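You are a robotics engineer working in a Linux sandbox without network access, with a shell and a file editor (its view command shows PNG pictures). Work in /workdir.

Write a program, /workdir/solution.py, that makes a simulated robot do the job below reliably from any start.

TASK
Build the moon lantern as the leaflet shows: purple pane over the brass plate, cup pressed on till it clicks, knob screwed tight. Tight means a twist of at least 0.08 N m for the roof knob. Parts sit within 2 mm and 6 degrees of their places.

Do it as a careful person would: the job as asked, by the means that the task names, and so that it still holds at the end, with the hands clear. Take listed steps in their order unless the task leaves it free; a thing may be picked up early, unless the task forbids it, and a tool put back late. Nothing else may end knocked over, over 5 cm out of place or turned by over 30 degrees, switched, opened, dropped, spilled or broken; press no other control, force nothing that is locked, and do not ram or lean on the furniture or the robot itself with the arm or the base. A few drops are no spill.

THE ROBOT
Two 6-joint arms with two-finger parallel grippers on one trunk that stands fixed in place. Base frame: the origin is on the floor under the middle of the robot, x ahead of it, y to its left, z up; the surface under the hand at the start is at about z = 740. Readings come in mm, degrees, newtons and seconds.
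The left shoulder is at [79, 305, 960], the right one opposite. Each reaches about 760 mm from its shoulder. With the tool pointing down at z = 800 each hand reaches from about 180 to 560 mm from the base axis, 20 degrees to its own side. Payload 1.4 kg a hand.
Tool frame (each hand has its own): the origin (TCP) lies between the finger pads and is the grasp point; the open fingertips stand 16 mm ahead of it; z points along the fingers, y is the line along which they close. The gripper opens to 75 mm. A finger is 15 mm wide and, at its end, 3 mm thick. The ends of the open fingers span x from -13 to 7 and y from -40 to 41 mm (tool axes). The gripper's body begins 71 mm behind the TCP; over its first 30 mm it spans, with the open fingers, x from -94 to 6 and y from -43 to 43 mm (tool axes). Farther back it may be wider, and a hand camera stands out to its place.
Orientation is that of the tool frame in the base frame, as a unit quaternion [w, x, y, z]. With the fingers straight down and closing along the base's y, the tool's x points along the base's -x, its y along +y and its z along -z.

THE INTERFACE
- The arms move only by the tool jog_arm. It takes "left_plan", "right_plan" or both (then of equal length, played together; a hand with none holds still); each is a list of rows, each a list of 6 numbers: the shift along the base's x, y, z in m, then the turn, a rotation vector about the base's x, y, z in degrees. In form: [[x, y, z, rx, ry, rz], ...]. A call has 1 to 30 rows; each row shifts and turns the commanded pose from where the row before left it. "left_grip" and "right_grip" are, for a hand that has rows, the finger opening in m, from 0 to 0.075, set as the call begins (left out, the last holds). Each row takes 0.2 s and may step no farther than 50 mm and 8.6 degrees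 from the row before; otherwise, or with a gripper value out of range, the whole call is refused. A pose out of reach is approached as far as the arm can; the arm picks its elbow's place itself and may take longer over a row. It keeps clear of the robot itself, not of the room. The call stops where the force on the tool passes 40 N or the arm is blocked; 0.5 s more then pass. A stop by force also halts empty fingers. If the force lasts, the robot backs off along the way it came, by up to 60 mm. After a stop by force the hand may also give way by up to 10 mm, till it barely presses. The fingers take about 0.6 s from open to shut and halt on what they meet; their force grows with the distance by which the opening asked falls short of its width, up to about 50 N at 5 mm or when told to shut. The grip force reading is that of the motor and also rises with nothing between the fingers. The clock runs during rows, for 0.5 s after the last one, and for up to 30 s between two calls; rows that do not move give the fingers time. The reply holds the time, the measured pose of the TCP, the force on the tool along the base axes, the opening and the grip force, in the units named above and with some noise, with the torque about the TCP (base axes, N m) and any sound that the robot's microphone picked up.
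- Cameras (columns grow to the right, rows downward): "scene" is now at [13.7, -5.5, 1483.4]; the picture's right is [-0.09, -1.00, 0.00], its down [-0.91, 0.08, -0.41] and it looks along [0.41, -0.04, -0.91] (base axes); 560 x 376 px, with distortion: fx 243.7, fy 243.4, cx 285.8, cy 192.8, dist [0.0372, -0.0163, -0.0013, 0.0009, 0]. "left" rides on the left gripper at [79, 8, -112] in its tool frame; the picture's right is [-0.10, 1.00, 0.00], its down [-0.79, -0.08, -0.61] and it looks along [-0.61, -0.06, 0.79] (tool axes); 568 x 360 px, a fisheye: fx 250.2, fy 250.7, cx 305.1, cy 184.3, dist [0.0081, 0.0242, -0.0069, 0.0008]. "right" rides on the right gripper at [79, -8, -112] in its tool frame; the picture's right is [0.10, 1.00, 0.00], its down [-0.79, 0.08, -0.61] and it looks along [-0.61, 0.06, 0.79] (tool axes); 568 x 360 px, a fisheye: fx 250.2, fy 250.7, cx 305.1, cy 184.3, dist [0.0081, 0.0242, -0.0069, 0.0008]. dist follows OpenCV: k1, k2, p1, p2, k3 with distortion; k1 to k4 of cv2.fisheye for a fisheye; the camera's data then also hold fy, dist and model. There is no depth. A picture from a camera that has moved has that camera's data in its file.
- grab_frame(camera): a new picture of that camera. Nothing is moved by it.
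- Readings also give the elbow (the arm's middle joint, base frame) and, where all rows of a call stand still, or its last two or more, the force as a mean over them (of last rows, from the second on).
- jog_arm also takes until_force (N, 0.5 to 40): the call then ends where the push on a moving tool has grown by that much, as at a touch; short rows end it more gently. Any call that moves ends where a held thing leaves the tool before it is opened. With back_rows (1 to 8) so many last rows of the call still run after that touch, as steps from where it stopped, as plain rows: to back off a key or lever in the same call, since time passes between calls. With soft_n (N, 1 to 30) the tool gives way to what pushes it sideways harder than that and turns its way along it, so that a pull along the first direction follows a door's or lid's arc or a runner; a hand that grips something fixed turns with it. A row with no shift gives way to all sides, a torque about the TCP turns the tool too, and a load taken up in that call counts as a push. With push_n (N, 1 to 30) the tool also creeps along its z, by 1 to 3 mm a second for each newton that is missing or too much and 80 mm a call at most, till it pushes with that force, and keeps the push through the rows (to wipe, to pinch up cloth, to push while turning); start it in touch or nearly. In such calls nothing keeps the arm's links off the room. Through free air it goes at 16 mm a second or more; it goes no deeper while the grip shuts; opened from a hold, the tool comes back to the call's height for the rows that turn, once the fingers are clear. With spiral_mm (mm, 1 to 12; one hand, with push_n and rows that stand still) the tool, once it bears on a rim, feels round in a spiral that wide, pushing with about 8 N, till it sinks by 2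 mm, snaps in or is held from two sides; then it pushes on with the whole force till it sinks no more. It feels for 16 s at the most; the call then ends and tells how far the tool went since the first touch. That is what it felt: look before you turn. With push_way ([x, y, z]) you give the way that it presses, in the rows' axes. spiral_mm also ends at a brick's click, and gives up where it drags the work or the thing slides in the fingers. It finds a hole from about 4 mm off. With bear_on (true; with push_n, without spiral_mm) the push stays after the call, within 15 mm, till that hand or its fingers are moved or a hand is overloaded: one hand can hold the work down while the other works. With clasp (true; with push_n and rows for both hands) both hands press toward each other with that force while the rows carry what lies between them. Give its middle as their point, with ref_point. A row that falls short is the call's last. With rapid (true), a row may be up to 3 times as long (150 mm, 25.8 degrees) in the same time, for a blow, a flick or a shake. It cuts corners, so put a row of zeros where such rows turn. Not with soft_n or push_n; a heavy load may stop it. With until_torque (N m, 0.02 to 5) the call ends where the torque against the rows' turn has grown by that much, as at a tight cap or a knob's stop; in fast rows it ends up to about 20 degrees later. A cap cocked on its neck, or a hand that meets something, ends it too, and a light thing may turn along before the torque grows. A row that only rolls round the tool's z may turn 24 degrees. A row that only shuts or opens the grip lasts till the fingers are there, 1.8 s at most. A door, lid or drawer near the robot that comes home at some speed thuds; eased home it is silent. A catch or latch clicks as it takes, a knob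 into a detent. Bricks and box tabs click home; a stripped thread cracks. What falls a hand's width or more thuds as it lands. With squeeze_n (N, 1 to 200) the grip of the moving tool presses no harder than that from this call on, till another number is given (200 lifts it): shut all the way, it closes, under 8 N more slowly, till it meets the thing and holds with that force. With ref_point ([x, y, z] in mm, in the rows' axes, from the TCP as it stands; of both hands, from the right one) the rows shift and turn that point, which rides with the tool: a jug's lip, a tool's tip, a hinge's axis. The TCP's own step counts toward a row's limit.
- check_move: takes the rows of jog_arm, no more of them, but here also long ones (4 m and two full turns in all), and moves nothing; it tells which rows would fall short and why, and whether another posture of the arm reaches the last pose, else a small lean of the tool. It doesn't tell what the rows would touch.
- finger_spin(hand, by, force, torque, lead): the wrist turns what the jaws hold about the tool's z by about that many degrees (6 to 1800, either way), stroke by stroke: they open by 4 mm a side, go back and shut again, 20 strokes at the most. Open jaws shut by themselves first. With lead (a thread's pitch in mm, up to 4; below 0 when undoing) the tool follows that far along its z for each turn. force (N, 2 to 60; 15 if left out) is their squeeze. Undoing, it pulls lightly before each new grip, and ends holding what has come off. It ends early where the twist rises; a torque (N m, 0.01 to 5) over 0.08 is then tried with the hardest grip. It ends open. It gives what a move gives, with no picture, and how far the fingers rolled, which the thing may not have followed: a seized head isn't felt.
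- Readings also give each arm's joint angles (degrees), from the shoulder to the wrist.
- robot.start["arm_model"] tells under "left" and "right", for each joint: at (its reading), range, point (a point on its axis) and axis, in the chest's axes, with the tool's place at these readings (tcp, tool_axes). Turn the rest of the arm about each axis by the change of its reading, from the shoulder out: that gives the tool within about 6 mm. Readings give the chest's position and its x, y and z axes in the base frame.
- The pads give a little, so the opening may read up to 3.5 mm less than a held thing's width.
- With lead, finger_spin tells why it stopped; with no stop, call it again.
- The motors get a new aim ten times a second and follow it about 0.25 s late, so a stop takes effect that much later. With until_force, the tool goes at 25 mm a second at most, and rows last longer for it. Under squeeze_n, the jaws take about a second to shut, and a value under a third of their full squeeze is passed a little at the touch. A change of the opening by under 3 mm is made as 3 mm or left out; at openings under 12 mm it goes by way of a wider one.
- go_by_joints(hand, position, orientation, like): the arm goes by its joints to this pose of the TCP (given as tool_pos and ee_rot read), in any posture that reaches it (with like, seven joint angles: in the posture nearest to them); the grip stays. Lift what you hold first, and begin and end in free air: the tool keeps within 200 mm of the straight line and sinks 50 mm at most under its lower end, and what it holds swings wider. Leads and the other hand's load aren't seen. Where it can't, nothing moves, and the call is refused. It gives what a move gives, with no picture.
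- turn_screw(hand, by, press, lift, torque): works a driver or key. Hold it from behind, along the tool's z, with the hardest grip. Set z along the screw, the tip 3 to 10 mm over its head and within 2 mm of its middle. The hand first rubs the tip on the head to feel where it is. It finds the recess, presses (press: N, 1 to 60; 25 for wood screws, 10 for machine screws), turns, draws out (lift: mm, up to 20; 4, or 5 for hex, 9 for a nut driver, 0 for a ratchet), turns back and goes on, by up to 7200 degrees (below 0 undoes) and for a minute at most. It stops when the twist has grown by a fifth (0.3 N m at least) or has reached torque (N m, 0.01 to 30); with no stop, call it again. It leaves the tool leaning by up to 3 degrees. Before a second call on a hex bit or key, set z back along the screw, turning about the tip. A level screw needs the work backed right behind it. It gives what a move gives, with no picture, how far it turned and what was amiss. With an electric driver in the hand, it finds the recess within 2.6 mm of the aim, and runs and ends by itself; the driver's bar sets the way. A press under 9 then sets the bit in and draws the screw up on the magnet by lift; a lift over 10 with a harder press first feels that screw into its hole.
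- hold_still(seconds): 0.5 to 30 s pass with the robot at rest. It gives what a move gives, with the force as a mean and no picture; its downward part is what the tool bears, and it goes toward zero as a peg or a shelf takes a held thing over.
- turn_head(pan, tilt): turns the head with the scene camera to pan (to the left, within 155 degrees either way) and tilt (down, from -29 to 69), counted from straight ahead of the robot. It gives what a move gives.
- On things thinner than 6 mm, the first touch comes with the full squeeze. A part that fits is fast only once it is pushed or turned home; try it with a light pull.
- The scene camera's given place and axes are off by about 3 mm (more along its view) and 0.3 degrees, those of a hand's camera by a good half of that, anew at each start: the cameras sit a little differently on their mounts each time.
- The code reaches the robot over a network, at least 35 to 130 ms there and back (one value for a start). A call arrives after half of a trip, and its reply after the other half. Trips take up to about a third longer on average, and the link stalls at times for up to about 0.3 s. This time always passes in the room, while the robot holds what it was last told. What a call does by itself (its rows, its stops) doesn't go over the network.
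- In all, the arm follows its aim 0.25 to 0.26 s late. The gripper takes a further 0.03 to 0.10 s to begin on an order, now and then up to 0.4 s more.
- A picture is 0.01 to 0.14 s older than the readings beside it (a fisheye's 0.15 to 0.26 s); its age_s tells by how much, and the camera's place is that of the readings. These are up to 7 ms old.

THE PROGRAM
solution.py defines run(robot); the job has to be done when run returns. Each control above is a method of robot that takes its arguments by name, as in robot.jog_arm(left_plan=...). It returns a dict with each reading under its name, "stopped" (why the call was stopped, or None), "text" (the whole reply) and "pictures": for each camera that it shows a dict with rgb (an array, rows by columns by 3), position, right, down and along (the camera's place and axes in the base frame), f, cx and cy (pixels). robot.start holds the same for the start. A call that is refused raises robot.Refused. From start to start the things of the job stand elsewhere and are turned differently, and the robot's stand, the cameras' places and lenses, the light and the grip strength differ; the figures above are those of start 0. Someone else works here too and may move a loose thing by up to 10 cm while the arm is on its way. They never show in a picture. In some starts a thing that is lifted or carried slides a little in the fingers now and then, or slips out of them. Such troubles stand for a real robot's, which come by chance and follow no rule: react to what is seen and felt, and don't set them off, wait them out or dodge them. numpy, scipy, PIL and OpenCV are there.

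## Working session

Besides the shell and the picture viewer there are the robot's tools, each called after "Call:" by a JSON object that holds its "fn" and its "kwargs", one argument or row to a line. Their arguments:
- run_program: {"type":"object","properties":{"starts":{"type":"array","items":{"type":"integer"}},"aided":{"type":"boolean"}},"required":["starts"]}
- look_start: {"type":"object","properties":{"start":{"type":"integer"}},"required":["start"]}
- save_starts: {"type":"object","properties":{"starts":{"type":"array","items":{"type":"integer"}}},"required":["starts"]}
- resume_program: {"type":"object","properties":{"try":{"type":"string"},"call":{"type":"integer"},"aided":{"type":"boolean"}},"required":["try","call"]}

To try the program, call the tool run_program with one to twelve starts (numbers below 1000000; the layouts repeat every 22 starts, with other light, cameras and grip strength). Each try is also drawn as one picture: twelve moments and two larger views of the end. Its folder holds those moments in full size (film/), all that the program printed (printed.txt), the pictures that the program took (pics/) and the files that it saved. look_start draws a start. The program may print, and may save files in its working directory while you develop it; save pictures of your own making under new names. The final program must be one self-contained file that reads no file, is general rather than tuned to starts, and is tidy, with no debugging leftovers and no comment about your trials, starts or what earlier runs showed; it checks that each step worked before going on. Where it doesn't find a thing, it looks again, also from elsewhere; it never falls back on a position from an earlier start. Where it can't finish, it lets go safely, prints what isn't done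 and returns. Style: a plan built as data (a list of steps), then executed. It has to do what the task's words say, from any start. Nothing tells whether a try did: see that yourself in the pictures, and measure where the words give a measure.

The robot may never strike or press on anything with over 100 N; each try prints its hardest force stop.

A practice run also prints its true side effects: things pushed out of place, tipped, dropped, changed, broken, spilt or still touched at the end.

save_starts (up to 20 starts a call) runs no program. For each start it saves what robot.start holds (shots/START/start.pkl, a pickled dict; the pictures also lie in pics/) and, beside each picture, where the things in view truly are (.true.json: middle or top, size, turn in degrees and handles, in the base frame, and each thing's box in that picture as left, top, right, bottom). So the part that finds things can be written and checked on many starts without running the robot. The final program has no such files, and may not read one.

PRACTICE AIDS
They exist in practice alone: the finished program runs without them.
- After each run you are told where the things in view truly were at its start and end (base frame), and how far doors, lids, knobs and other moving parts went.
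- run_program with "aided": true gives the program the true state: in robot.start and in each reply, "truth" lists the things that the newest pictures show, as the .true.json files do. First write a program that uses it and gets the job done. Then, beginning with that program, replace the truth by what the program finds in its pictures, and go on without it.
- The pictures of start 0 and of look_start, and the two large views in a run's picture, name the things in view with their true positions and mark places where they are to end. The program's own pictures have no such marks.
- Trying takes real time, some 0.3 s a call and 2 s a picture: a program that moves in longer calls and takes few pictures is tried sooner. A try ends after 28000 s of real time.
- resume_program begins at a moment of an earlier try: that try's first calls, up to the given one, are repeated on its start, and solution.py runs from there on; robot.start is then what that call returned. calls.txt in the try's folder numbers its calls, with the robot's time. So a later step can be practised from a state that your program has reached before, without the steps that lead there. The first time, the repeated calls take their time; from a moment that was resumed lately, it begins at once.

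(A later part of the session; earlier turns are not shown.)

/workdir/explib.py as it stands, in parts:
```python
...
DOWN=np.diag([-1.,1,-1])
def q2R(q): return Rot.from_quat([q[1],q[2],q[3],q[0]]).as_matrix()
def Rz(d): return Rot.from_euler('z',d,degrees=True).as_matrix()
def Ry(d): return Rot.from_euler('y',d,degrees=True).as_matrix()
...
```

View /workdir/v/a.png

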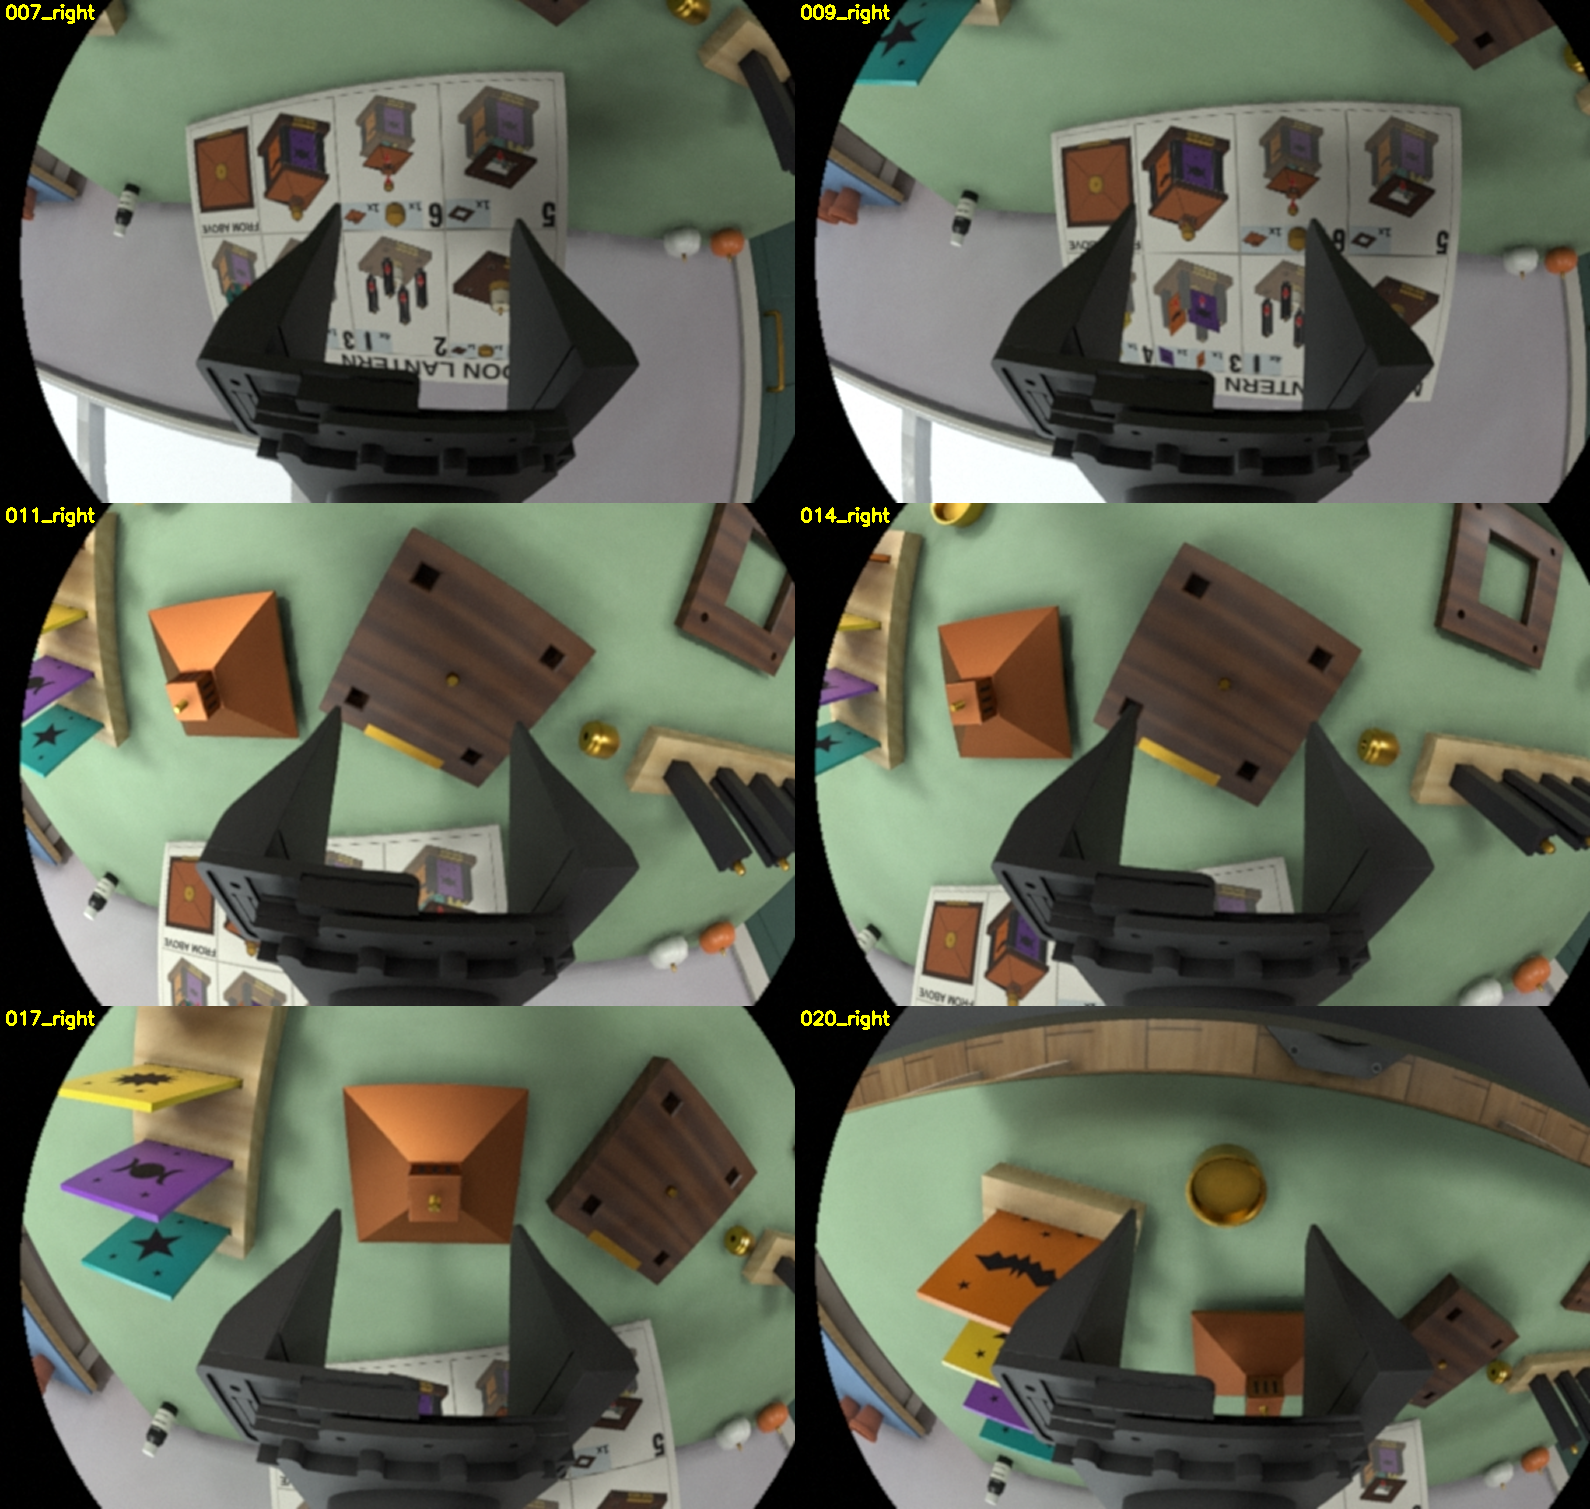

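View /workdir/v/b.png

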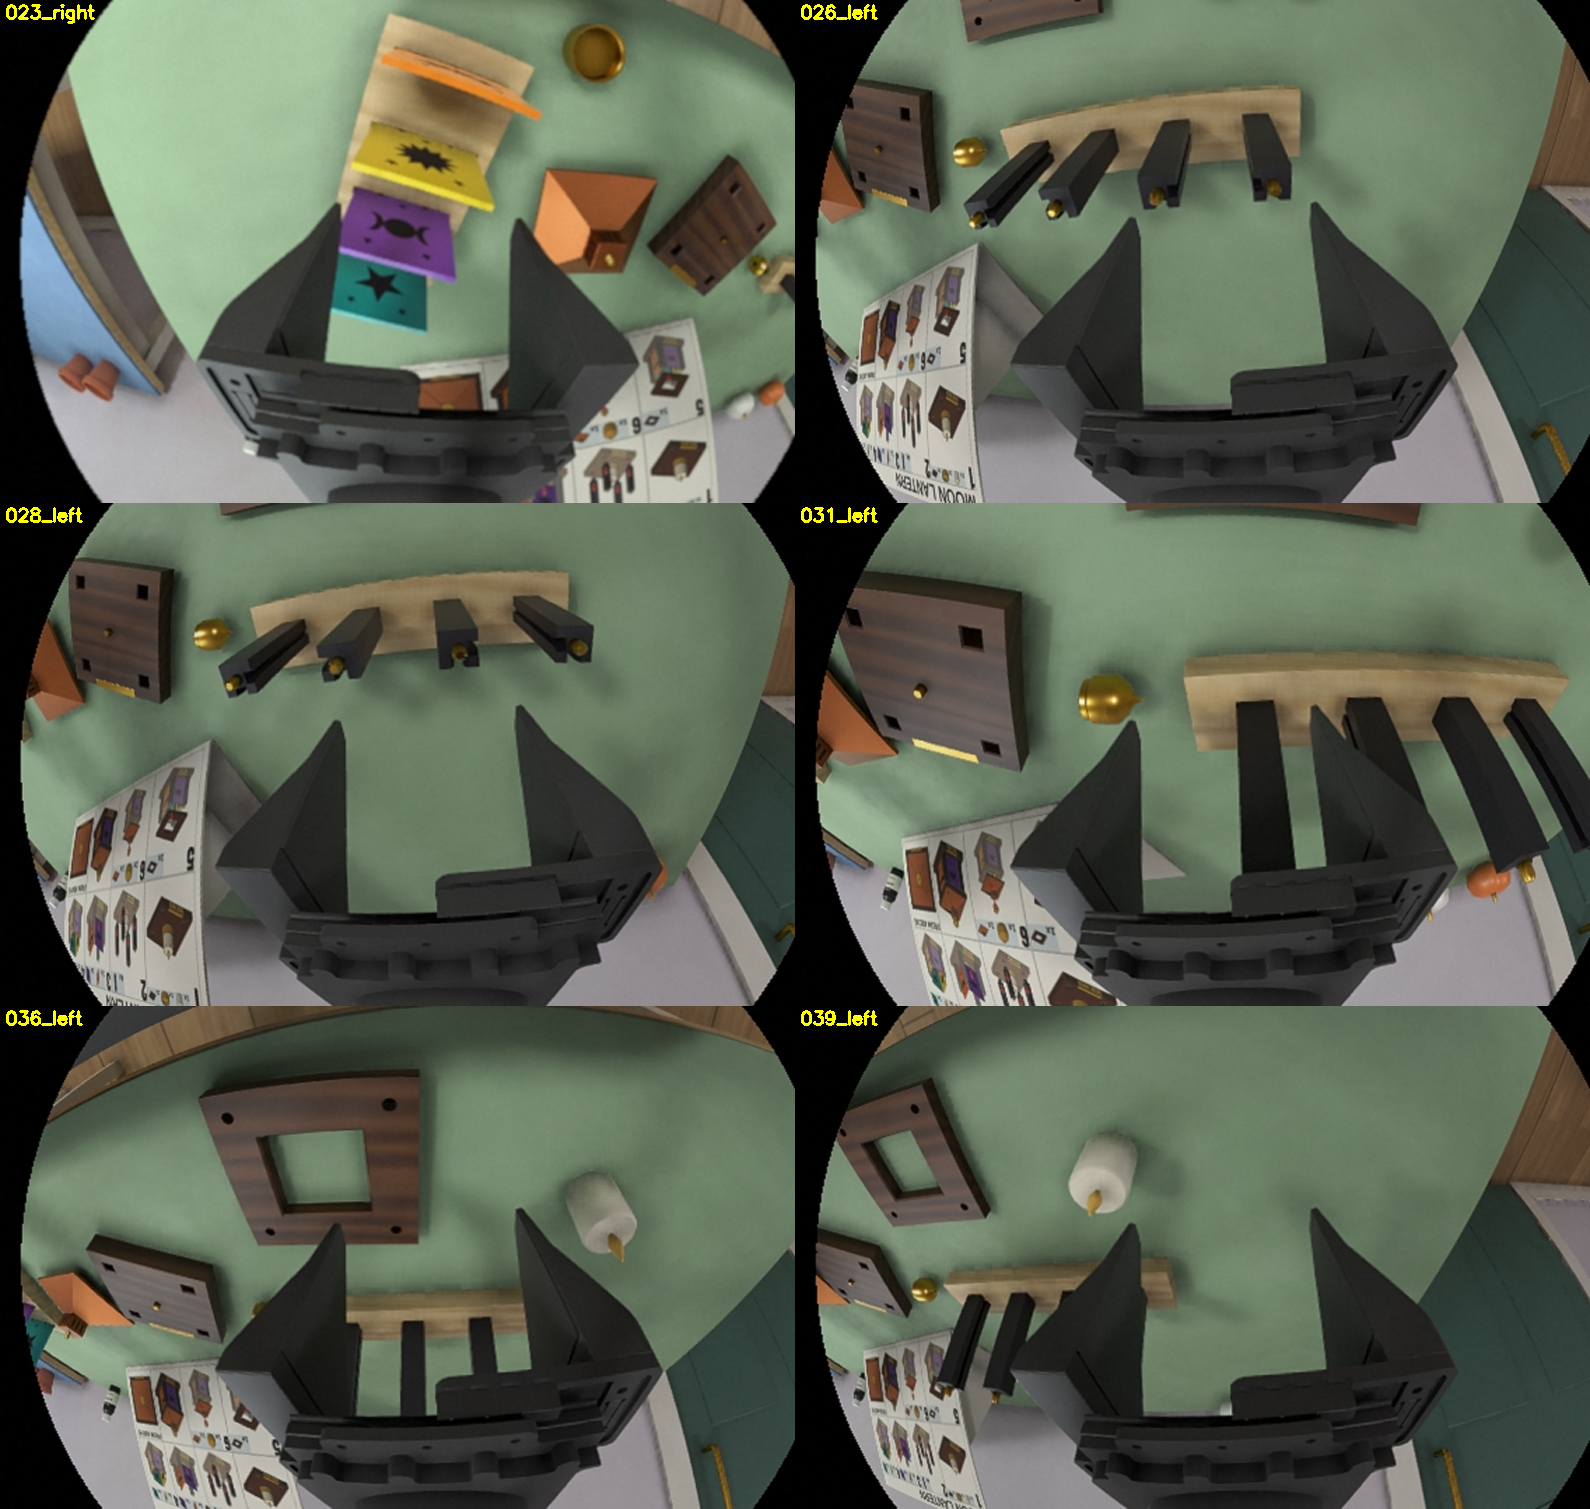

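```bash
cd /workdir; cat > kin.py <<'E'
import numpy as np
from scipy.spatial.transform import Rotation as Rot
def rotv(w):
    t=np.linalg.norm(w)
    if t<1e-12: return np.eye(3)
    k=np.asarray(w)/t; K=np.array([[0,-k[2],k[1]],[k[2],0,-k[0]],[-k[1],k[0],0]])
    return np.eye(3)+np.sin(t)*K+(1-np.cos(t))*K@K
def logv(R): return Rot.from_matrix(R).as_rotvec()
J=[0,1,3,4,5,6]
class Arm:
    def __init__(s,start,h):
        m=start['arm_model'][h]; C=np.array(start['chest axes']).T; c=np.array(start['chest position'])
        s.at=np.radians(np.array(m['at'])[J]); s.lim=np.radians(np.array(m['range'])[J])
        s.pt=np.array(m['point'])[J]@C.T+c; a=np.array(m['axis'])[J]@C.T; s.ax=a/np.linalg.norm(a,axis=1)[:,None]
        s.p0=C@np.array(m['tcp'])+c; u,_,v=np.linalg.svd(C@np.array(m['tool_axes']).T); s.R0=u@v
    def fk(s,q,jac=False):
        R=np.eye(3); t=np.zeros(3); A=[];P=[]
        for i in range(6):
            A.append(R@s.ax[i]); P.append(R@s.pt[i]+t)
            Q=rotv(s.ax[i]*(q[i]-s.at[i])); t=t+R@(s.pt[i]-Q@s.pt[i]); R=R@Q
        p=R@s.p0+t
        if jac:
            A=np.array(A);P=np.array(P)
            return p,R@s.R0,np.vstack([np.cross(A,p-P).T,A.T]),P
        return p,R@s.R0
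    def ik(s,p,R,q,n=60):
        q=np.array(q,float)
        for _ in range(n):
            p1,R1,Jm,_=s.fk(q,True); e=np.r_[p-p1,200*logv(R@R1.T)]; Jm[3:]*=200
            if np.linalg.norm(e)<.01: break
            d=np.linalg.solve(Jm.T@Jm+25*np.eye(6),Jm.T@e); d*=min(1,.4/np.abs(d).max())
            q=np.clip(q+d,s.lim[:,0],s.lim[:,1])
        return q,np.linalg.norm(e)
E
python3 - <<'E'
from kin import *
from explib import *
import pickle
st=pickle.load(open('shots/0/start.pkl','rb')); log=pickle.load(open('runs/003_start0/log.pkl','rb'))
A={h:Arm(st,h) for h in('left','right')}
for tag,r,cmd in log[:32]:
    if tag=='go':
        h='right'; q=np.radians(np.array(r[h+'_joint angles'])[J]); p,R=A[h].fk(q)
        qc,e=A[h].ik(*cmd[h],q)
        print(np.round(p-r[h+'_tool_pos'],1),np.round(np.degrees(logv(R@q2R(r[h+'_ee_rot']).T)),2),'q-qc',np.round(np.degrees(q-qc),2),round(e,1))
a=A['right']
print(a.fk(np.zeros(6),True)[3],a.fk(np.zeros(6)))
for tilt in (0,10,20,30,45,60):
  for roll in (0,90):
    out=[]
    for z in (760,800,860,900,950,1000,1050):
        ok=[];q=a.at
        for rr in range(100,760,10):
            q,e=a.ik(np.array([60+rr,-300,z]),Ry(-tilt)@Rz(roll)@DOWN,q,30)
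            if e<.5: ok.append(rr)
        out.append((z,min(ok),max(ok)) if ok else z)
    print(tilt,roll,out)
for s in range(22):
    st=pickle.load(open(f'shots/{s}/start.pkl','rb')); print(s,st['chest position'],st['arm_model']['left']['point'][0],st['pictures']['scene']['position'],st['head pan, tilt'],st['left_tool_pos'],st['right_tool_pos'],st['pictures']['left']['f'],st['pictures']['left']['rgb'].shape,st['pictures']['scene']['f'])
E
```

```text
[-0.1  0.   0.4] [-0.1   0.05  0.05] q-qc [-0.1  -0.69  0.49 -0.9  -0.8  -0.6 ] 0.0
[-0.   0.2  0.3] [0.03 0.04 0.06] q-qc [-0.05  1.34 -0.92  1.21 -1.09 -0.33] 0.0
[-0.2  0.4 -0.3] [0.03 0.01 0.05] q-qc [ 0.29 -0.87 -0.32  0.99 -0.96  0.53] 0.0
[-0.1  0.5  0.3] [0.04 0.01 0.11] q-qc [ 0.11  1.4  -1.05  1.03  0.79  0.75] 0.0
[0.3 0.  0.2] [ 0.05 -0.    0.07] q-qc [-0.19 -1.14  1.84 -1.2   1.1  -0.49] 0.0
[ 0.2 -0.5  0.2] [-0.07  0.06 -0.05] q-qc [ 0.52 -7.9  13.01 -3.2   2.14  1.54] 42.5
[ 0.1 -0.1 -0.1] [ 0.02 -0.04 -0.04] q-qc [ 0.61 -2.45  4.76 -3.61  0.6   0.41] 0.0
[ 0.3 -0.2  0.1] [ 0.06 -0.02 -0.09] q-qc [ 0.19 -1.13  3.43 -3.1   0.7   1.19] 0.0
[-0.4 -0.1  0. ] [-0.12  0.09  0.05] q-qc [ 0.44 -1.8   2.28 -1.78  0.7   0.84] 0.0
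[-0.2  0.1  0. ] [-0.    0.03  0.04] q-qc [ 0.68 -2.93  3.92 -3.29  0.7   1.08] 0.0
[-0.2 -0.4 -0.3] [0.04 0.   0.  ] q-qc [-0.5  -3.82  4.6  -3.89  0.1   0.3 ] 0.0
[ 0.1 -0.6  0.1] [-0.1  -0.09  0.1 ] q-qc [-0.5  -3.82  4.5  -3.89  0.1   0.2 ] 0.0
[ 0.1 -0.3 -0. ] [-0.   -0.12  0.1 ] q-qc [-0.5  -3.82  4.5  -3.89  0.    0.2 ] 0.0
[-0.1 -0.2 -0.1] [-0.   -0.01 -0.01] q-qc [-0.5  -3.82  4.5  -3.89  0.    0.2 ] 0.0
[ 0.4 -0.  -0.1] [-0.   -0.01 -0.01] q-qc [-0.5  -3.72  4.4  -3.89  0.    0.2 ] 0.0
[ 0.2  0.1 -0.2] [-0.   -0.01 -0.01] q-qc [-0.5  -3.72  4.4  -3.89  0.    0.2 ] 0.0
[0.1 0.  0.1] [-0.   -0.01 -0.01] q-qc [-0.5  -3.72  4.3  -3.79  0.    0.2 ] 0.0
[-0.   0.1  0. ] [-0.   -0.01 -0.01] q-qc [-0.5  -3.72  4.3  -3.79  0.    0.2 ] 0.0
[-0.4  0.   0.2] [ 0.    0.11 -0.01] q-qc [-0.5  -3.72  4.3  -3.79  0.    0.2 ] 0.0
[[  60.1        -300.          919.2       ]
 [  80.13596362 -299.98728177  960.1       ]
 [  80.08063192 -299.94343945 1224.08968733]
 [  20.03490839 -299.97067902 1469.09430023]
 [ -19.41166672 -299.95164214 1543.12272281]
 [  20.09607734 -264.67506233 1543.15552504]] (array([  64.08292232, -133.66400521, 1543.1360082 ]), array([[ 1.00000000e+00,  2.77484353e-05, -1.28593381e-06],
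       [ 1.28413393e-06,  6.48640778e-05,  9.99999998e-01],
       [ 2.77485186e-05, -9.99999998e-01,  6.48640422e-05]]))
0 0 [(760, 100, 490), (800, 100, 480), (860, 100, 470), (900, 100, 450), (950, 100, 410), (1000, 100, 350), 1050]
0 90 [(760, 100, 530), (800, 100, 520), (860, 100, 510), (900, 100, 490), (950, 100, 450), (1000, 130, 390), 1050]
10 0 [(760, 100, 530), (800, 100, 520), (860, 100, 510), (900, 100, 500), (950, 100, 470), (1000, 100, 430), (1050, 150, 360)]
10 90 [(760, 130, 570), (800, 100, 570), (860, 100, 550), (900, 100, 540), (950, 100, 520), (1000, 100, 480), (1050, 170, 410)]
20 0 [(760, 140, 570), (800, 100, 570), (860, 100, 550), (900, 100, 540), (950, 100, 520), (1000, 100, 490), (1050, 110, 450)]
20 90 [(760, 180, 610), (800, 150, 610), (860, 100, 600), (900, 100, 590), (950, 100, 570), (1000, 100, 540), (1050, 130, 500)]
30 0 [(760, 190, 610), (800, 150, 610), (860, 100, 600), (900, 100, 590), (950, 100, 570), (1000, 100, 540), (1050, 100, 500)]
30 90 [(760, 220, 650), (800, 200, 650), (860, 100, 640), (900, 100, 630), (950, 100, 610), (1000, 110, 590), (1050, 120, 560)]
45 0 [(760, 250, 670), (800, 240, 670), (860, 130, 660), (900, 110, 650), (950, 100, 630), (1000, 100, 610), (1050, 100, 580)]
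45 90 [(760, 270, 700), (800, 270, 700), (860, 100, 700), (900, 100, 690), (950, 120, 670), (1000, 130, 660), (1050, 140, 630)]
60 0 [(760, 320, 720), (800, 300, 720), (860, 270, 710), (900, 190, 710), (950, 160, 700), (1000, 110, 680), (1050, 100, 650)]
60 90 [(760, 100, 730), (800, 100, 740), (860, 100, 740), (900, 100, 730), (950, 140, 730), (1000, 150, 710), (1050, 150, 690)]
0 [0.1, -0.0, 960.1] [60.0, 300.0, -40.9] [  13.7   -5.5 1483.4] [-5.3, 65.6] [307.1, 375.9, 960.5] [362.0, -319.0, 960.9] 250.2 (360, 568, 3) 243.7
1 [0.0, -0.1, 960.1] [60.0, 300.0, -40.9] [  15.6    5.  1485. ] [4.7, 64.1] [292.6, 414.1, 958.2] [330.1, -214.3, 983.4] 250.2 (360, 568, 3) 231.6
2 [0.2, -0.0, 960.0] [60.0, 300.0, -40.9] [  16.5   -7.6 1486. ] [-6.9, 63.1] [304.1, 385.4, 962.3] [267.2, -290.5, 989.3] 250.2 (360, 568, 3) 246.0
3 [-0.1, 0.1, 960.1] [60.0, 300.0, -40.9] [1.9500e+01 6.0000e-01 1.4884e+03] [0.5, 61.0] [261.4, 460.5, 958.0] [299.5, -147.2, 987.9] 250.2 (360, 568, 3) 267.9
4 [0.1, -0.1, 959.9] [60.0, 300.0, -40.9] [2.10e+01 3.00e-01 1.49e+03] [0.3, 59.7] [294.0, 410.6, 957.3] [293.0, -264.6, 1008.7] 250.2 (360, 568, 3) 271.3
5 [0.2, 0.0, 960.0] [60.0, 300.0, -40.9] [  17.2   12.1 1487.3] [10.9, 62.0] [253.8, 473.4, 959.1] [271.0, -449.3, 994.9] 250.2 (360, 568, 3) 237.0
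6 [0.1, 0.1, 960.1] [60.0, 300.0, -40.9] [  26.2   27.4 1502.4] [20.8, 49.8] [246.6, 480.6, 958.9] [260.1, -80.7, 987.2] 250.2 (360, 568, 3) 227.9
7 [0.1, 0.2, 960.0] [60.0, 300.0, -40.9] [  26.2   12.  1496.9] [9.5, 54.0] [272.2, 452.3, 958.1] [251.7, -473.3, 1007.3] 250.2 (360, 568, 3) 250.7
8 [-0.0, 0.1, 960.0] [60.0, 300.0, -40.9] [  23.    15.4 1494. ] [12.6, 56.3] [255.8, 470.3, 958.6] [319.1, -93.3, 961.7] 250.2 (360, 568, 3) 263.7
9 [0.0, 0.2, 960.1] [60.0, 300.0, -40.9] [  25.4    7.5 1495.3] [6.0, 55.3] [290.6, 419.3, 958.0] [226.8, -503.4, 958.2] 250.2 (360, 568, 3) 245.6
10 [0.1, 0.0, 959.8] [60.0, 300.0, -40.9] [  19.6   -2.3 1488.5] [-2.1, 60.9] [314.4, 348.3, 980.7] [334.3, -407.1, 961.7] 250.2 (360, 568, 3) 240.7
11 [-0.2, 0.1, 959.9] [60.0, 300.0, -40.9] [2.2700e+01 2.0000e-01 1.4918e+03] [0.2, 58.2] [281.3, 433.8, 958.8] [297.3, -153.8, 980.4] 250.2 (360, 568, 3) 253.6
12 [-0.1, -0.0, 960.0] [60.0, 300.0, -40.9] [  25.1    4.2 1494.7] [3.4, 55.8] [292.4, 407.5, 959.9] [301.6, -254.7, 1009.5] 250.2 (360, 568, 3) 236.7
13 [-0.0, 0.0, 960.1] [60.0, 300.0, -40.9] [  18.1    9.3 1487.8] [8.3, 61.6] [283.1, 435.4, 993.0] [370.6, -231.7, 961.2] 250.2 (360, 568, 3) 293.8
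14 [-0.2, 0.0, 960.0] [60.0, 300.0, -40.9] [  26.5   25.6 1502. ] [19.5, 50.1] [265.0, 455.1, 957.4] [349.5, -181.5, 960.9] 250.2 (360, 568, 3) 218.9
15 [0.0, -0.2, 959.8] [60.0, 300.0, -40.9] [  23.6  -13.5 1494.2] [-10.9, 56.1] [300.7, 393.1, 981.3] [332.7, -313.7, 1007.7] 250.2 (360, 568, 3) 294.4
16 [0.1, 0.1, 959.9] [60.0, 300.0, -40.9] [  15.5  -10.  1485.5] [-9.2, 63.7] [298.5, 397.3, 963.0] [325.1, -279.5, 960.9] 250.2 (360, 568, 3) 267.2
17 [0.0, 0.0, 960.1] [60.0, 300.0, -40.9] [  15.2   -7.7 1484.9] [-7.1, 64.2] [279.9, 434.7, 977.0] [239.2, -487.8, 958.1] 250.2 (360, 568, 3) 251.0
18 [-0.1, 0.0, 960.0] [60.0, 300.0, -40.9] [  11.7   -5.2 1481.8] [-5.2, 67.1] [285.1, 426.1, 1003.0] [345.7, -193.7, 960.4] 250.2 (360, 568, 3) 220.9
19 [-0.0, 0.0, 960.0] [60.0, 300.0, -40.9] [  19.1    9.7 1488.8] [8.5, 60.7] [252.6, 473.7, 956.9] [304.0, -133.4, 960.2] 250.2 (360, 568, 3) 272.4
20 [0.1, -0.1, 960.0] [60.0, 300.0, -40.9] [  21.8   10.7 1491.6] [8.9, 58.3] [293.6, 409.2, 958.2] [319.2, -275.0, 959.5] 250.2 (360, 568, 3) 259.3
21 [-0.1, 0.0, 959.8] [60.0, 300.0, -40.9] [  17.3  -12.  1487.4] [-10.7, 61.9] [297.3, 399.0, 958.5] [294.5, -261.7, 959.9] 250.2 (360, 568, 3) 239.3
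```

```bash
cd /workdir; cat > explib.py <<'E'
import time, pickle, cv2
DOWN=np.diag([-1.,1,-1])
def q2R(q): return Rot.from_quat([q[1],q[2],q[3],q[0]]).as_matrix()
def Rz(d): return Rot.from_euler('z',d,degrees=True).as_matrix()
def Ry(d): return Rot.from_euler('y',d,degrees=True).as_matrix()
def Rx(d): return Rot.from_euler('x',d,degrees=True).as_matrix()
class X:
    def __init__(s,robot):
        s.r=robot; s.last=robot.start; s.log=[('start',dict(robot.start),None)]
        s.A={h:Arm(robot.start,h) for h in('left','right')}
        s.cmd={h:(np.array(s.last[h+'_tool_pos']),q2R(s.last[h+'_ee_rot'])) for h in('left','right')}
    def q(s,h): return np.radians(np.array(s.last[h+'_joint angles'])[J])
    def note(s,tag,r):
        s.last=dict(s.last,**r)
        s.log.append((tag,dict(s.last,pictures=r.get('pictures',{})),{h:(s.cmd[h][0].copy(),s.cmd[h][1].copy()) for h in s.cmd}))
    def go(s,h,p,R,grip=None,step=40,rest=2,**kw):
        q,e=s.A[h].ik(np.array(p,float),R,s.q(h),100)
        if e>1: print('unreachable',h,p,round(e)); return None
        p0,R0=s.cmd[h]; d=np.array(p,float)-p0; w=Rot.from_matrix(R@R0.T).as_rotvec(degrees=True)
        n=int(max(1,np.ceil(np.linalg.norm(d)/step),np.ceil(np.linalg.norm(w)/8)))
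        rows=[list(np.r_[d/n/1000,w/n])]*n+[[0]*6]*rest
        if grip is not None: kw[h+'_grip']=grip/1000
        r=s.r.jog_arm(**{h+'_plan':rows},**kw)
        s.cmd[h]=(np.array(p,float),R); s.note('go '+h,r)
        extra=[l for l in r['text'].split('\n') if not l.startswith(('left','right','chest','head','time'))]
        print(len(s.log),h,np.round(p),'q-qc',np.round(np.degrees(s.q(h)-q),1),'F',r[h+'_contact_force'],'w',r[h+'_width'],r[h+'_gripper_force'],r['stopped'],extra)
        if r['stopped']: s.cmd[h]=(np.array(r[h+'_tool_pos']),q2R(r[h+'_ee_rot']))
        return r
    def look(s,h,target,dist,R,px=(0,-.25)):
        "put the hand's camera so that it sees target at that distance"
        sg=1 if h=='left' else -1
        c=np.array([79,8*sg,-112.]); al=np.array([-.61,-.06*sg,.79]); dn=np.array([-.79,-.08*sg,-.61]); rt=np.cross(dn,al)
        v=al+px[0]*rt+px[1]*dn; v/=np.linalg.norm(v)
        if s.go(h,np.array(target)-R@(c+dist*v),R): return s.grab(h)
    def grab(s,c):
        r=s.r.grab_frame(camera=c); s.note('grab '+c,r); print(len(s.log),'grab',c); return r
    def save(s): pickle.dump(s.log,open('log.pkl','wb'))
E
cat kin.py explib.py > solution.py; cat >> solution.py <<'E'
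def run(robot):
    x=X(robot)
    try: main(x)
    finally: x.save()
def main(x):
    B=[391,-50,760]
    rng=np.random.default_rng(1)
    for h,sg in (('right',1),('left',-1)):
        x.go(h,[330,-sg*250,960],DOWN)
        for yaw,tilt,lean,dist in [(0,0,0,300),(30,0,0,250),(70,0,0,290),(110,0,0,290),(125,10,0,290),(70,25,0,300),(30,30,0,330),(30,0,25,310),(30,0,-25,310),(-10,0,0,310),(-50,0,0,310),(-70,10,0,310),(-20,-15,0,310),(20,-15,0,290),(30,0,0,340),(30,0,0,290)]:
            x.look(h,B,dist,Rz(sg*35)@Ry(-tilt)@Rx(lean)@Rz(sg*(yaw-35))@DOWN)
        x.go(h,[330,-sg*300,960],DOWN)
    h='right'
    p=np.array([350,-200,900.]); x.go(h,p,DOWN)
    for d in ([2,0,0],)*6+([-2,0,0],)*8+([0,2,0],)*5+([0,-2,0],)*6+([0,0,-2],)*6+([0,0,2],)*8:
        p=p+d; r=x.go(h,p,DOWN,rest=0); print('     ',np.round(r[h+'_tool_pos']-p,1))
    for t in ([600,-80,870],[580,-160,870],[560,-230,870],[590,-60,790],[560,-150,790]):
        x.look(h,t,215,Rz(-20)@Ry(-30)@DOWN,px=(0,-.35))
E
```

```text
(no output)
```

Call:
{"fn": "run_program", "kwargs": {
  "starts": [0],
  "aided": true
}}

```text
start 0: the program ran to its end; ended at 100 s after 98 calls; force stops 0; side effects: none; picture: runs/004_start0/film.png
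truly, at the start (base frame, mm): lantern base middle [391.0, -50.0, 754.0], turned 65.0 degrees; battery candle middle [309.0, 343.0, 771.0], turned -12.0 degrees; grooved post middle [444.0, 329.0, 809.0], turned -91.0 degrees; grooved post middle [444.0, 269.0, 809.0], turned -1.0 degrees; grooved post middle [443.0, 209.0, 809.0], turned -91.0 degrees; grooved post middle [442.0, 149.0, 809.0], turned -1.0 degrees; lantern pane middle [384.0, -394.0, 797.0], turned -105.0 degrees; lantern pane middle [276.0, -365.0, 797.0], turned -105.0 degrees; lantern pane middle [438.0, -409.0, 797.0], turned -105.0 degrees; lantern pane middle [330.0, -380.0, 797.0], turned -105.0 degrees; lantern crown middle [277.0, 168.0, 746.0], turned -95.0 degrees; lantern roof middle [402.0, -220.0, 773.0], turned -86.0 degrees; candle cup middle [250.0, -261.0, 750.0], turned 2.0 degrees; roof knob middle [428.0, 72.0, 754.0], turned 83.0 degrees; pane holder middle [359.0, -388.0, 752.0], turned -105.0 degrees; post holder middle [443.0, 239.0, 750.0], turned -91.0 degrees
truly, at the end (base frame, mm): lantern base middle [391.0, -50.0, 754.0], turned 65.0 degrees; battery candle middle [309.0, 343.0, 771.0], turned -12.0 degrees; grooved post middle [444.0, 329.0, 809.0], turned -91.0 degrees; grooved post middle [444.0, 269.0, 809.0], turned -1.0 degrees; grooved post middle [443.0, 209.0, 809.0], turned -91.0 degrees; grooved post middle [442.0, 149.0, 809.0], turned -1.0 degrees; lantern pane middle [384.0, -394.0, 797.0], turned -105.0 degrees; lantern pane middle [276.0, -365.0, 797.0], turned -105.0 degrees; lantern pane middle [438.0, -409.0, 797.0], turned -105.0 degrees; lantern pane middle [330.0, -380.0, 797.0], turned -105.0 degrees; lantern crown middle [277.0, 168.0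, 746.0], turned -95.0 degrees; lantern roof middle [402.0, -220.0, 773.0], turned -86.0 degrees; candle cup middle [250.0, -261.0, 750.0], turned 2.0 degrees; roof knob middle [428.0, 72.0, 754.0], turned 83.0 degrees; leaflet middle [683.0, -166.0, 873.0], turned -75.0 degrees; post holder middle [443.0, 239.0, 750.0], turned -91.0 degrees
.9, 3.2, 0.0] w 75.0 0.1 None []
      [-1.9  3.5 -3.6]
77 right [ 346. -202.  900.] q-qc [ 0.4  1.5 -0.9  0.8 -0.4  0.5] F [7.5, 3.3, -0.2] w 75.0 0.1 None []
      [-1.2  3.  -3.7]
78 right [ 346. -202.  898.] q-qc [ 0.4  1.4 -0.9  1.  -0.4  0.4] F [7.4, 3.5, 0.1] w 75.0 0.1 None []
      [-1.3  3.1 -2.7]
79 right [ 346. -202.  896.] q-qc [ 0.3  1.2 -1.   0.9 -0.4  0.4] F [5.7, 4.2, 1.1] w 75.0 0.0 None []
      [-0.9  2.9 -2.4]
80 right [ 346. -202.  894.] q-qc [ 0.3  1.1 -0.9  0.9 -0.4  0.4] F [6.2, 2.4, 1.2] w 75.0 0.1 None []
      [-2.   2.6 -2.1]
81 right [ 346. -202.  892.] q-qc [ 0.3  1.  -0.8  0.9 -0.4  0.4] F [5.8, 3.1, 0.5] w 75.0 0.1 None []
      [-1.6  2.7 -1.8]
82 right [ 346. -202.  890.] q-qc [ 0.3  0.8 -0.9  0.9 -0.4  0.4] F [5.0, 3.0, 1.2] w 75.0 0.1 None []
      [-0.4  3.  -0.5]
83 right [ 346. -202.  888.] q-qc [ 0.3  0.7 -0.7  0.7 -0.4  0.4] F [4.9, 2.8, 0.1] w 75.0 0.1 None []
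      [-0.9  2.9 -0.6]
84 right [ 346. -202.  890.] q-qc [ 0.3  0.8 -0.4  0.3 -0.4  0.4] F [4.3, 2.5, 0.1] w 75.0 0.0 None []
      [-0.7  2.9 -2.6]
85 right [ 346. -202.  892.] q-qc [ 0.3  1.  -0.2 -0.  -0.4  0.4] F [4.0, 1.1, -0.1] w 75.0 0.1 None []
      [-1.   2.8 -4.4]
86 right [ 346. -202.  894.] q-qc [ 0.3  1.1  0.1 -0.4 -0.4  0.4] F [1.1, 0.8, -2.3] w 75.0 0.0 None []
      [-1.3  2.6 -6.2]
87 right [ 346. -202.  896.] q-qc [ 0.3  1.2  0.4 -0.8 -0.4  0.4] F [2.0, 0.8, -2.0] w 75.0 0.0 None []
      [-1.4  2.6 -8.1]
88 right [ 346. -202.  898.] q-qc [ 0.3  1.4  0.7 -0.9 -0.4  0.4] F [0.7, 1.6, -3.9] w 75.0 0.0 None []
      [-2.4  2.  -9.6]
89 right [ 346. -202.  900.] q-qc [ 0.3  1.5  1.  -0.8 -0.4  0.4] F [-0.8, 0.2, -4.9] w 75.0 0.0 None []
      [ -4.1   1.6 -11. ]
90 right [ 346. -202.  902.] q-qc [ 0.2  1.5  1.1 -0.9 -0.4  0.4] F [-1.2, 1.1, -4.4] w 75.0 0.1 None []
      [ -4.6   1.2 -12. ]
91 right [ 346. -202.  904.] q-qc [ 0.2  1.6  1.2 -0.8 -0.4  0.4] F [-0.9, 0.6, -4.4] w 75.0 0.0 None []
      [ -5.1   0.9 -12.4]
unreachable right [566.45181801 -66.19653734 955.23011896] 20
92 right [ 546. -146.  955.] q-qc [-0.7 -1.4  0.6 -0.3 -1.3 -0.7] F [-9.5, -5.3, -3.8] w 75.0 0.0 None []
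93 grab right
94 right [ 526. -216.  955.] q-qc [ 0.   1.1 -0.4  0.8  1.   0.9] F [9.0, 2.2, 2.5] w 75.0 0.2 None []
95 grab right
96 right [556. -46. 875.] q-qc [-0.2 -0.9  0.1 -0.3 -1.  -0.7] F [-11.1, -7.0, -3.7] w 75.0 0.0 None []
97 grab right
98 right [ 526. -136.  875.] q-qc [-0.1  1.5 -1.1  1.3  0.9  0.8] F [7.4, 3.2, 0.5] w 75.0 0.1 None []
99 grab right
```

```bash
cd /workdir; cut -c1-130 runs/004_start0/printed.txt | grep -v grab | head -100 | sed 's/ w 75.*//' | awk '{printf "%s%s",(/^      /?"":"\n"),$0}'; ls runs/004_start0/pics | grep png | tr '\n' ' '
```

```text
2 right [ 330 -250  960] q-qc [ 0.1  1.5 -1.3  0.8 -0.8 -0.8] F [7.1, -0.2, 2.1]
3 right [350. -54. 923.] q-qc [ 0.1 -0.9  0.2 -0.1 -0.7 -0.5] F [-7.9, -6.6, -2.8]
5 right [374. -62. 877.] q-qc [ 0.  -1.5  1.2  0.8 -0.7  0.8] F [-7.9, -6.6, -0.9]
7 right [381. -86. 913.] q-qc [-0.5  1.5  0.5 -1.  -0.6  0.8] F [4.3, 2.2, -2.4]
9 right [407. -84. 913.] q-qc [-0.3  1.6 -0.4 -0.4 -0.6  0.8] F [8.6, 5.4, 1.2]
11 right [393. -94. 912.] q-qc [-0.4  1.5 -1.   1.2 -0.7  0.8] F [6.4, 5.1, 1.0]
13 right [ 326. -128.  894.] q-qc [ 0.1  1.  -0.8  1.  -0.9 -1.2] F [3.9, 5.2, 2.1]
15 right [ 275. -131.  898.] q-qc [ 0.3  0.9 -1.   1.  -0.8 -0.9] F [3.3, 3.6, 2.0]
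17 right [ 396. -136.  916.] q-qc [ 0.3 -1.4  1.7 -1.3  1.5  0.5] F [-10.3, -2.2, -1.0]
19 right [312. -17. 916.] q-qc [ 0.2 -1.4  1.4 -1.2 -1.2 -0.8] F [-6.0, -9.3, -2.8]
21 right [346. -46. 932.] q-qc [ 0.2  1.7 -0.9  0.8  1.  -0.6] F [7.3, 6.2, 0.7]
23 right [359. -18. 932.] q-qc [-0.   1.8 -0.9  0.7  0.8 -0.7] F [6.5, 5.2, 0.8]
25 right [347. -26. 931.] q-qc [-0.3  1.6 -1.4  1.5  0.4 -0.9] F [6.9, 3.9, 0.9]
unreachable right [384.37826586 -12.26842195 933.49119065] 105
unreachable right [390.73667022 -42.28678633 917.7550379 ] 141
27 right [344. -83. 959.] q-qc [-0.7 -1.3  1.5 -1.1 -0.8  0.6] F [-7.6, -6.4, -2.9]
29 right [360. -71. 913.] q-qc [-0.6 -1.  -0.3  0.6 -0.8  0.6] F [-0.5, -1.6, 1.8]
31 right [ 330 -300  960] q-qc [-0.2  1.4 -0.8 -1.  -0.3  0.5] F [6.3, 0.5, 1.5]
32 left [330 250 960] q-qc [-0.  -0.9  1.2  0.8 -0.1 -0.6] F [-5.3, 1.6, -3.0]
33 left [350. -46. 923.] q-qc [-0.4  0.1 -1.1  0.1 -0.3 -1.1] F [-10.2, 10.6, -3.2]
35 left [374. -38. 877.] q-qc [-0.1 -1.   1.1  0.4 -0.2  0.5] F [-4.1, 4.6, 0.1]
37 left [381. -14. 913.] q-qc [-0.5  2.4 -1.   0.1 -0.2  0.8] F [3.2, -1.6, -2.8]
39 left [407. -16. 913.] q-qc [-0.4  2.3 -1.3  0.5 -0.2  1. ] F [10.1, -10.7, 2.0]
41 left [393.  -6. 912.] q-qc [-0.2  1.4 -0.2  0.6 -0.6  0.9] F [7.5, -7.4, 1.1]
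43 left [326.  28. 894.] q-qc [-0.5  1.4 -0.6  0.9 -0.8 -0.9] F [6.4, -6.1, 0.5]
45 left [275.  31. 898.] q-qc [-0.3  1.2 -0.8  1.  -0.5 -0.8] F [3.8, -4.9, 0.7]
unreachable left [312.2336612  -83.37247458 915.72043665] 101
47 left [396.  36. 916.] q-qc [ 0.1 -0.7  0.  -0.3  1.4  0.8] F [-12.2, 5.9, -2.9]
unreachable left [345.78500211 -53.86665553 931.77708089] 2
unreachable left [358.84874039 -82.0256704  931.77708089] 3
unreachable left [347.20984113 -73.9136761  930.5205872 ] 1
unreachable left [384.37826586 -87.73157805 933.49119065] 118
unreachable left [390.73667022 -57.71321367 917.7550379 ] 92
unreachable left [344.05159195 -16.87937534 959.23937904] 34
49 left [360. -29. 913.] q-qc [-0.  -2.   2.  -1.3 -0.8 -0.8] F [-11.7, 10.6, -4.0]
51 left [330 300 960] q-qc [ 0.3  0.8 -0.3 -0.9 -0.1  0.9] F [7.0, 0.0, 1.5]
52 right [ 350. -200.  900.] q-qc [-0.4 -0.6 -0.7  1.1 -0.4 -1.1] F [-1.7, -0.7, 1.4]
53 right [ 352. -200.  900.] q-qc [-0.3 -1.  -0.2  1.  -0.4 -0.8] F [-4.3, -1.4, 0.5]      [-2.1 -1.4  6.4]
54 right [ 354. -200.  900.] q-qc [-0.3 -1.   0.4  0.8 -0.4 -0.7] F [-6.1, -2.7, -0.2]      [-4.4 -1.9  4.7]
55 right [ 356. -200.  900.] q-qc [-0.2 -1.3  0.9  0.7 -0.4 -0.7] F [-6.5, -1.8, -0.3]      [-6.3 -2.2  4. ]
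56 right [ 358. -200.  900.] q-qc [-0.1 -1.1  1.1  0.5 -0.4 -0.6] F [-6.9, -2.7, -0.8]      [-6.8 -2.   2.1]
57 right [ 360. -200.  900.] q-qc [-0.1 -1.1  1.2  0.4 -0.4 -0.5] F [-7.7, -2.0, -1.4]      [-6.7 -1.2  1.9]
58 right [ 362. -200.  900.] q-qc [-0.  -1.1  1.1  0.2 -0.4 -0.4] F [-6.9, -2.7, -1.2]      [-6.1 -0.6  2. ]
59 right [ 360. -200.  900.] q-qc [-0.  -0.7  0.6  0.4 -0.4 -0.5] F [-6.3, -1.3, -1.1]      [-4.  -0.4  2.1]
60 right [ 358. -200.  900.] q-qc [-0.1 -0.3 -0.   0.5 -0.4 -0.6] F [-1.2, -0.6, 0.5]      [-1.9 -0.2  2.3]
61 right [ 356. -200.  900.] q-qc [-0.1 -0.  -0.6  0.7 -0.4 -0.6] F [1.4, 0.4, 0.4]      [0.1 0.1 2.6]
62 right [ 354. -200.  900.] q-qc [-0.2  0.4 -1.1  0.8 -0.4 -0.7] F [3.5, 0.4, 1.9]      [2.1 0.1 2.6]
63 right [ 352. -200.  900.] q-qc [-0.3  0.8 -1.1  1.  -0.4 -0.8] F [5.4, 0.6, 1.9]      [ 1.  -0.7  0.5]
64 right [ 350. -200.  900.] q-qc [-0.4  1.2 -1.   0.9 -0.4 -0.9] F [6.8, 1.9, 1.3]      [ 0.2 -1.5 -1.9]
65 right [ 348. -200.  900.] q-qc [-0.4  1.6 -0.8  0.9 -0.4 -0.9] F [6.8, 1.7, 0.5]      [ 0.  -1.6 -3.9]
66 right [ 346. -200.  900.] q-qc [-0.5  1.6 -0.9  0.8 -0.4 -1. ] F [8.7, 1.5, -0.1]      [-0.1 -2.1 -4.3]
67 right [ 346. -198.  900.] q-qc [-0.6  1.3 -0.6  0.8 -0.4 -0.9] F [7.4, 1.2, 0.3]      [-0.4 -2.9 -3.6]
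68 right [ 346. -196.  900.] q-qc [-0.5  1.2 -0.4  0.7 -0.4 -0.8] F [6.7, 0.8, 0.4]      [-1.3 -2.4 -3.9]
69 right [ 346. -194.  900.] q-qc [-0.5  1.1 -0.3  0.7 -0.4 -0.8] F [4.4, 0.4, -0.4]      [-1.9 -2.6 -4. ]
70 right [ 346. -192.  900.] q-qc [-0.6  1.  -0.1  0.6 -0.4 -0.8] F [4.5, 0.7, -0.6]      [-2.2 -3.2 -4.1]
71 right [ 346. -190.  900.] q-qc [-0.6  0.8  0.1  0.6 -0.4 -0.9] F [3.0, -0.7, -1.6]      [-2.8 -4.  -4.1]
72 right [ 346. -192.  900.] q-qc [-0.3  1.  -0.1  0.6 -0.4 -0.5] F [3.7, 0.6, -0.1]      [-2.8 -2.1 -4. ]
73 right [ 346. -194.  900.] q-qc [-0.1  1.1 -0.3  0.7 -0.4 -0.3] F [5.1, 2.1, -0.6]      [-2.6 -0.4 -4. ]
74 right [ 346. -196.  900.] q-qc [ 0.   1.2 -0.4  0.7 -0.4  0. ] F [2.8, 0.6, -1.0]      [-2.1  0.5 -3.8]
75 right [ 346. -198.  900.] q-qc [ 0.2  1.3 -0.6  0.8 -0.4  0.2] F [4.3, 1.4, -1.4]      [-1.9  2.1 -3.8]
76 right [ 346. -200.  900.] q-qc [ 0.4  1.5 -0.8  0.8 -0.4  0.5] F [6.9, 3.2, 0.0]      [-1.9  3.5 -3.6]
77 right [ 346. -202.  900.] q-qc [ 0.4  1.5 -0.9  0.8 -0.4  0.5] F [7.5, 3.3, -0.2]      [-1.2  3.  -3.7]
78 right [ 346. -202.  898.] q-qc [ 0.4  1.4 -0.9  1.  -0.4  0.4] F [7.4, 3.5, 0.1]      [-1.3  3.1 -2.7]
79 right [ 346. -202.  896.] q-qc [ 0.3  1.2 -1.   0.9 -0.4  0.4] F [5.7, 4.2, 1.1]      [-0.9  2.9 -2.4]
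80 right [ 346. -202.  894.] q-qc [ 0.3  1.1 -0.9  0.9 -0.4  0.4] F [6.2, 2.4, 1.2]      [-2.   2.6 -2.1]
81 right [ 346. -202.  892.] q-qc [ 0.3  1.  -0.8  0.9 -0.4  0.4] F [5.8, 3.1, 0.5]      [-1.6  2.7 -1.8]
82 right [ 346. -202.  890.] q-qc [ 0.3  0.8 -0.9  0.9 -0.4  0.4] F [5.0, 3.0, 1.2]      [-0.4  3.  -0.5]
83 right [ 346. -202.  888.] q-qc [ 0.3  0.7 -0.7  0.7 -0.4  0.4] F [4.9, 2.8, 0.1]      [-0.9  2.9 -0.6]
84 right [ 346. -202.  890.] q-qc [ 0.3  0.8 -0.4  0.3 -0.4  0.4] F [4.3, 2.5, 0.1]000_left.png 000_right.png 000_scene.png 003_right.png 006_right.png 008_right.png 010_right.png 013_right.png 015_right.png 017_right.png 020_right.png 022_right.png 025_right.png 027_right.png 029_right.png 032_right.png 034_right.png 039_left.png 041_left.png 044_left.png 046_left.png 048_left.png 051_left.png 053_left.png 055_left.png 058_left.png 107_right.png 110_right.png 112_right.png 114_right.png 
```

```bash
cd /workdir; python3 - <<'E'
import cv2,numpy as np
P='runs/004_start0/pics/'
a=[cv2.resize(cv2.imread(P+f)[::-1,::-1][150:360,100:440],None,fx=2.4,fy=2.4,interpolation=cv2.INTER_CUBIC) for f in('107_right.png','110_right.png','112_right.png','114_right.png')]
cv2.imwrite('v/a.png',np.vstack([np.hstack(a[:2]),np.hstack(a[2:])]))
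E
```

```text
(no output)
```

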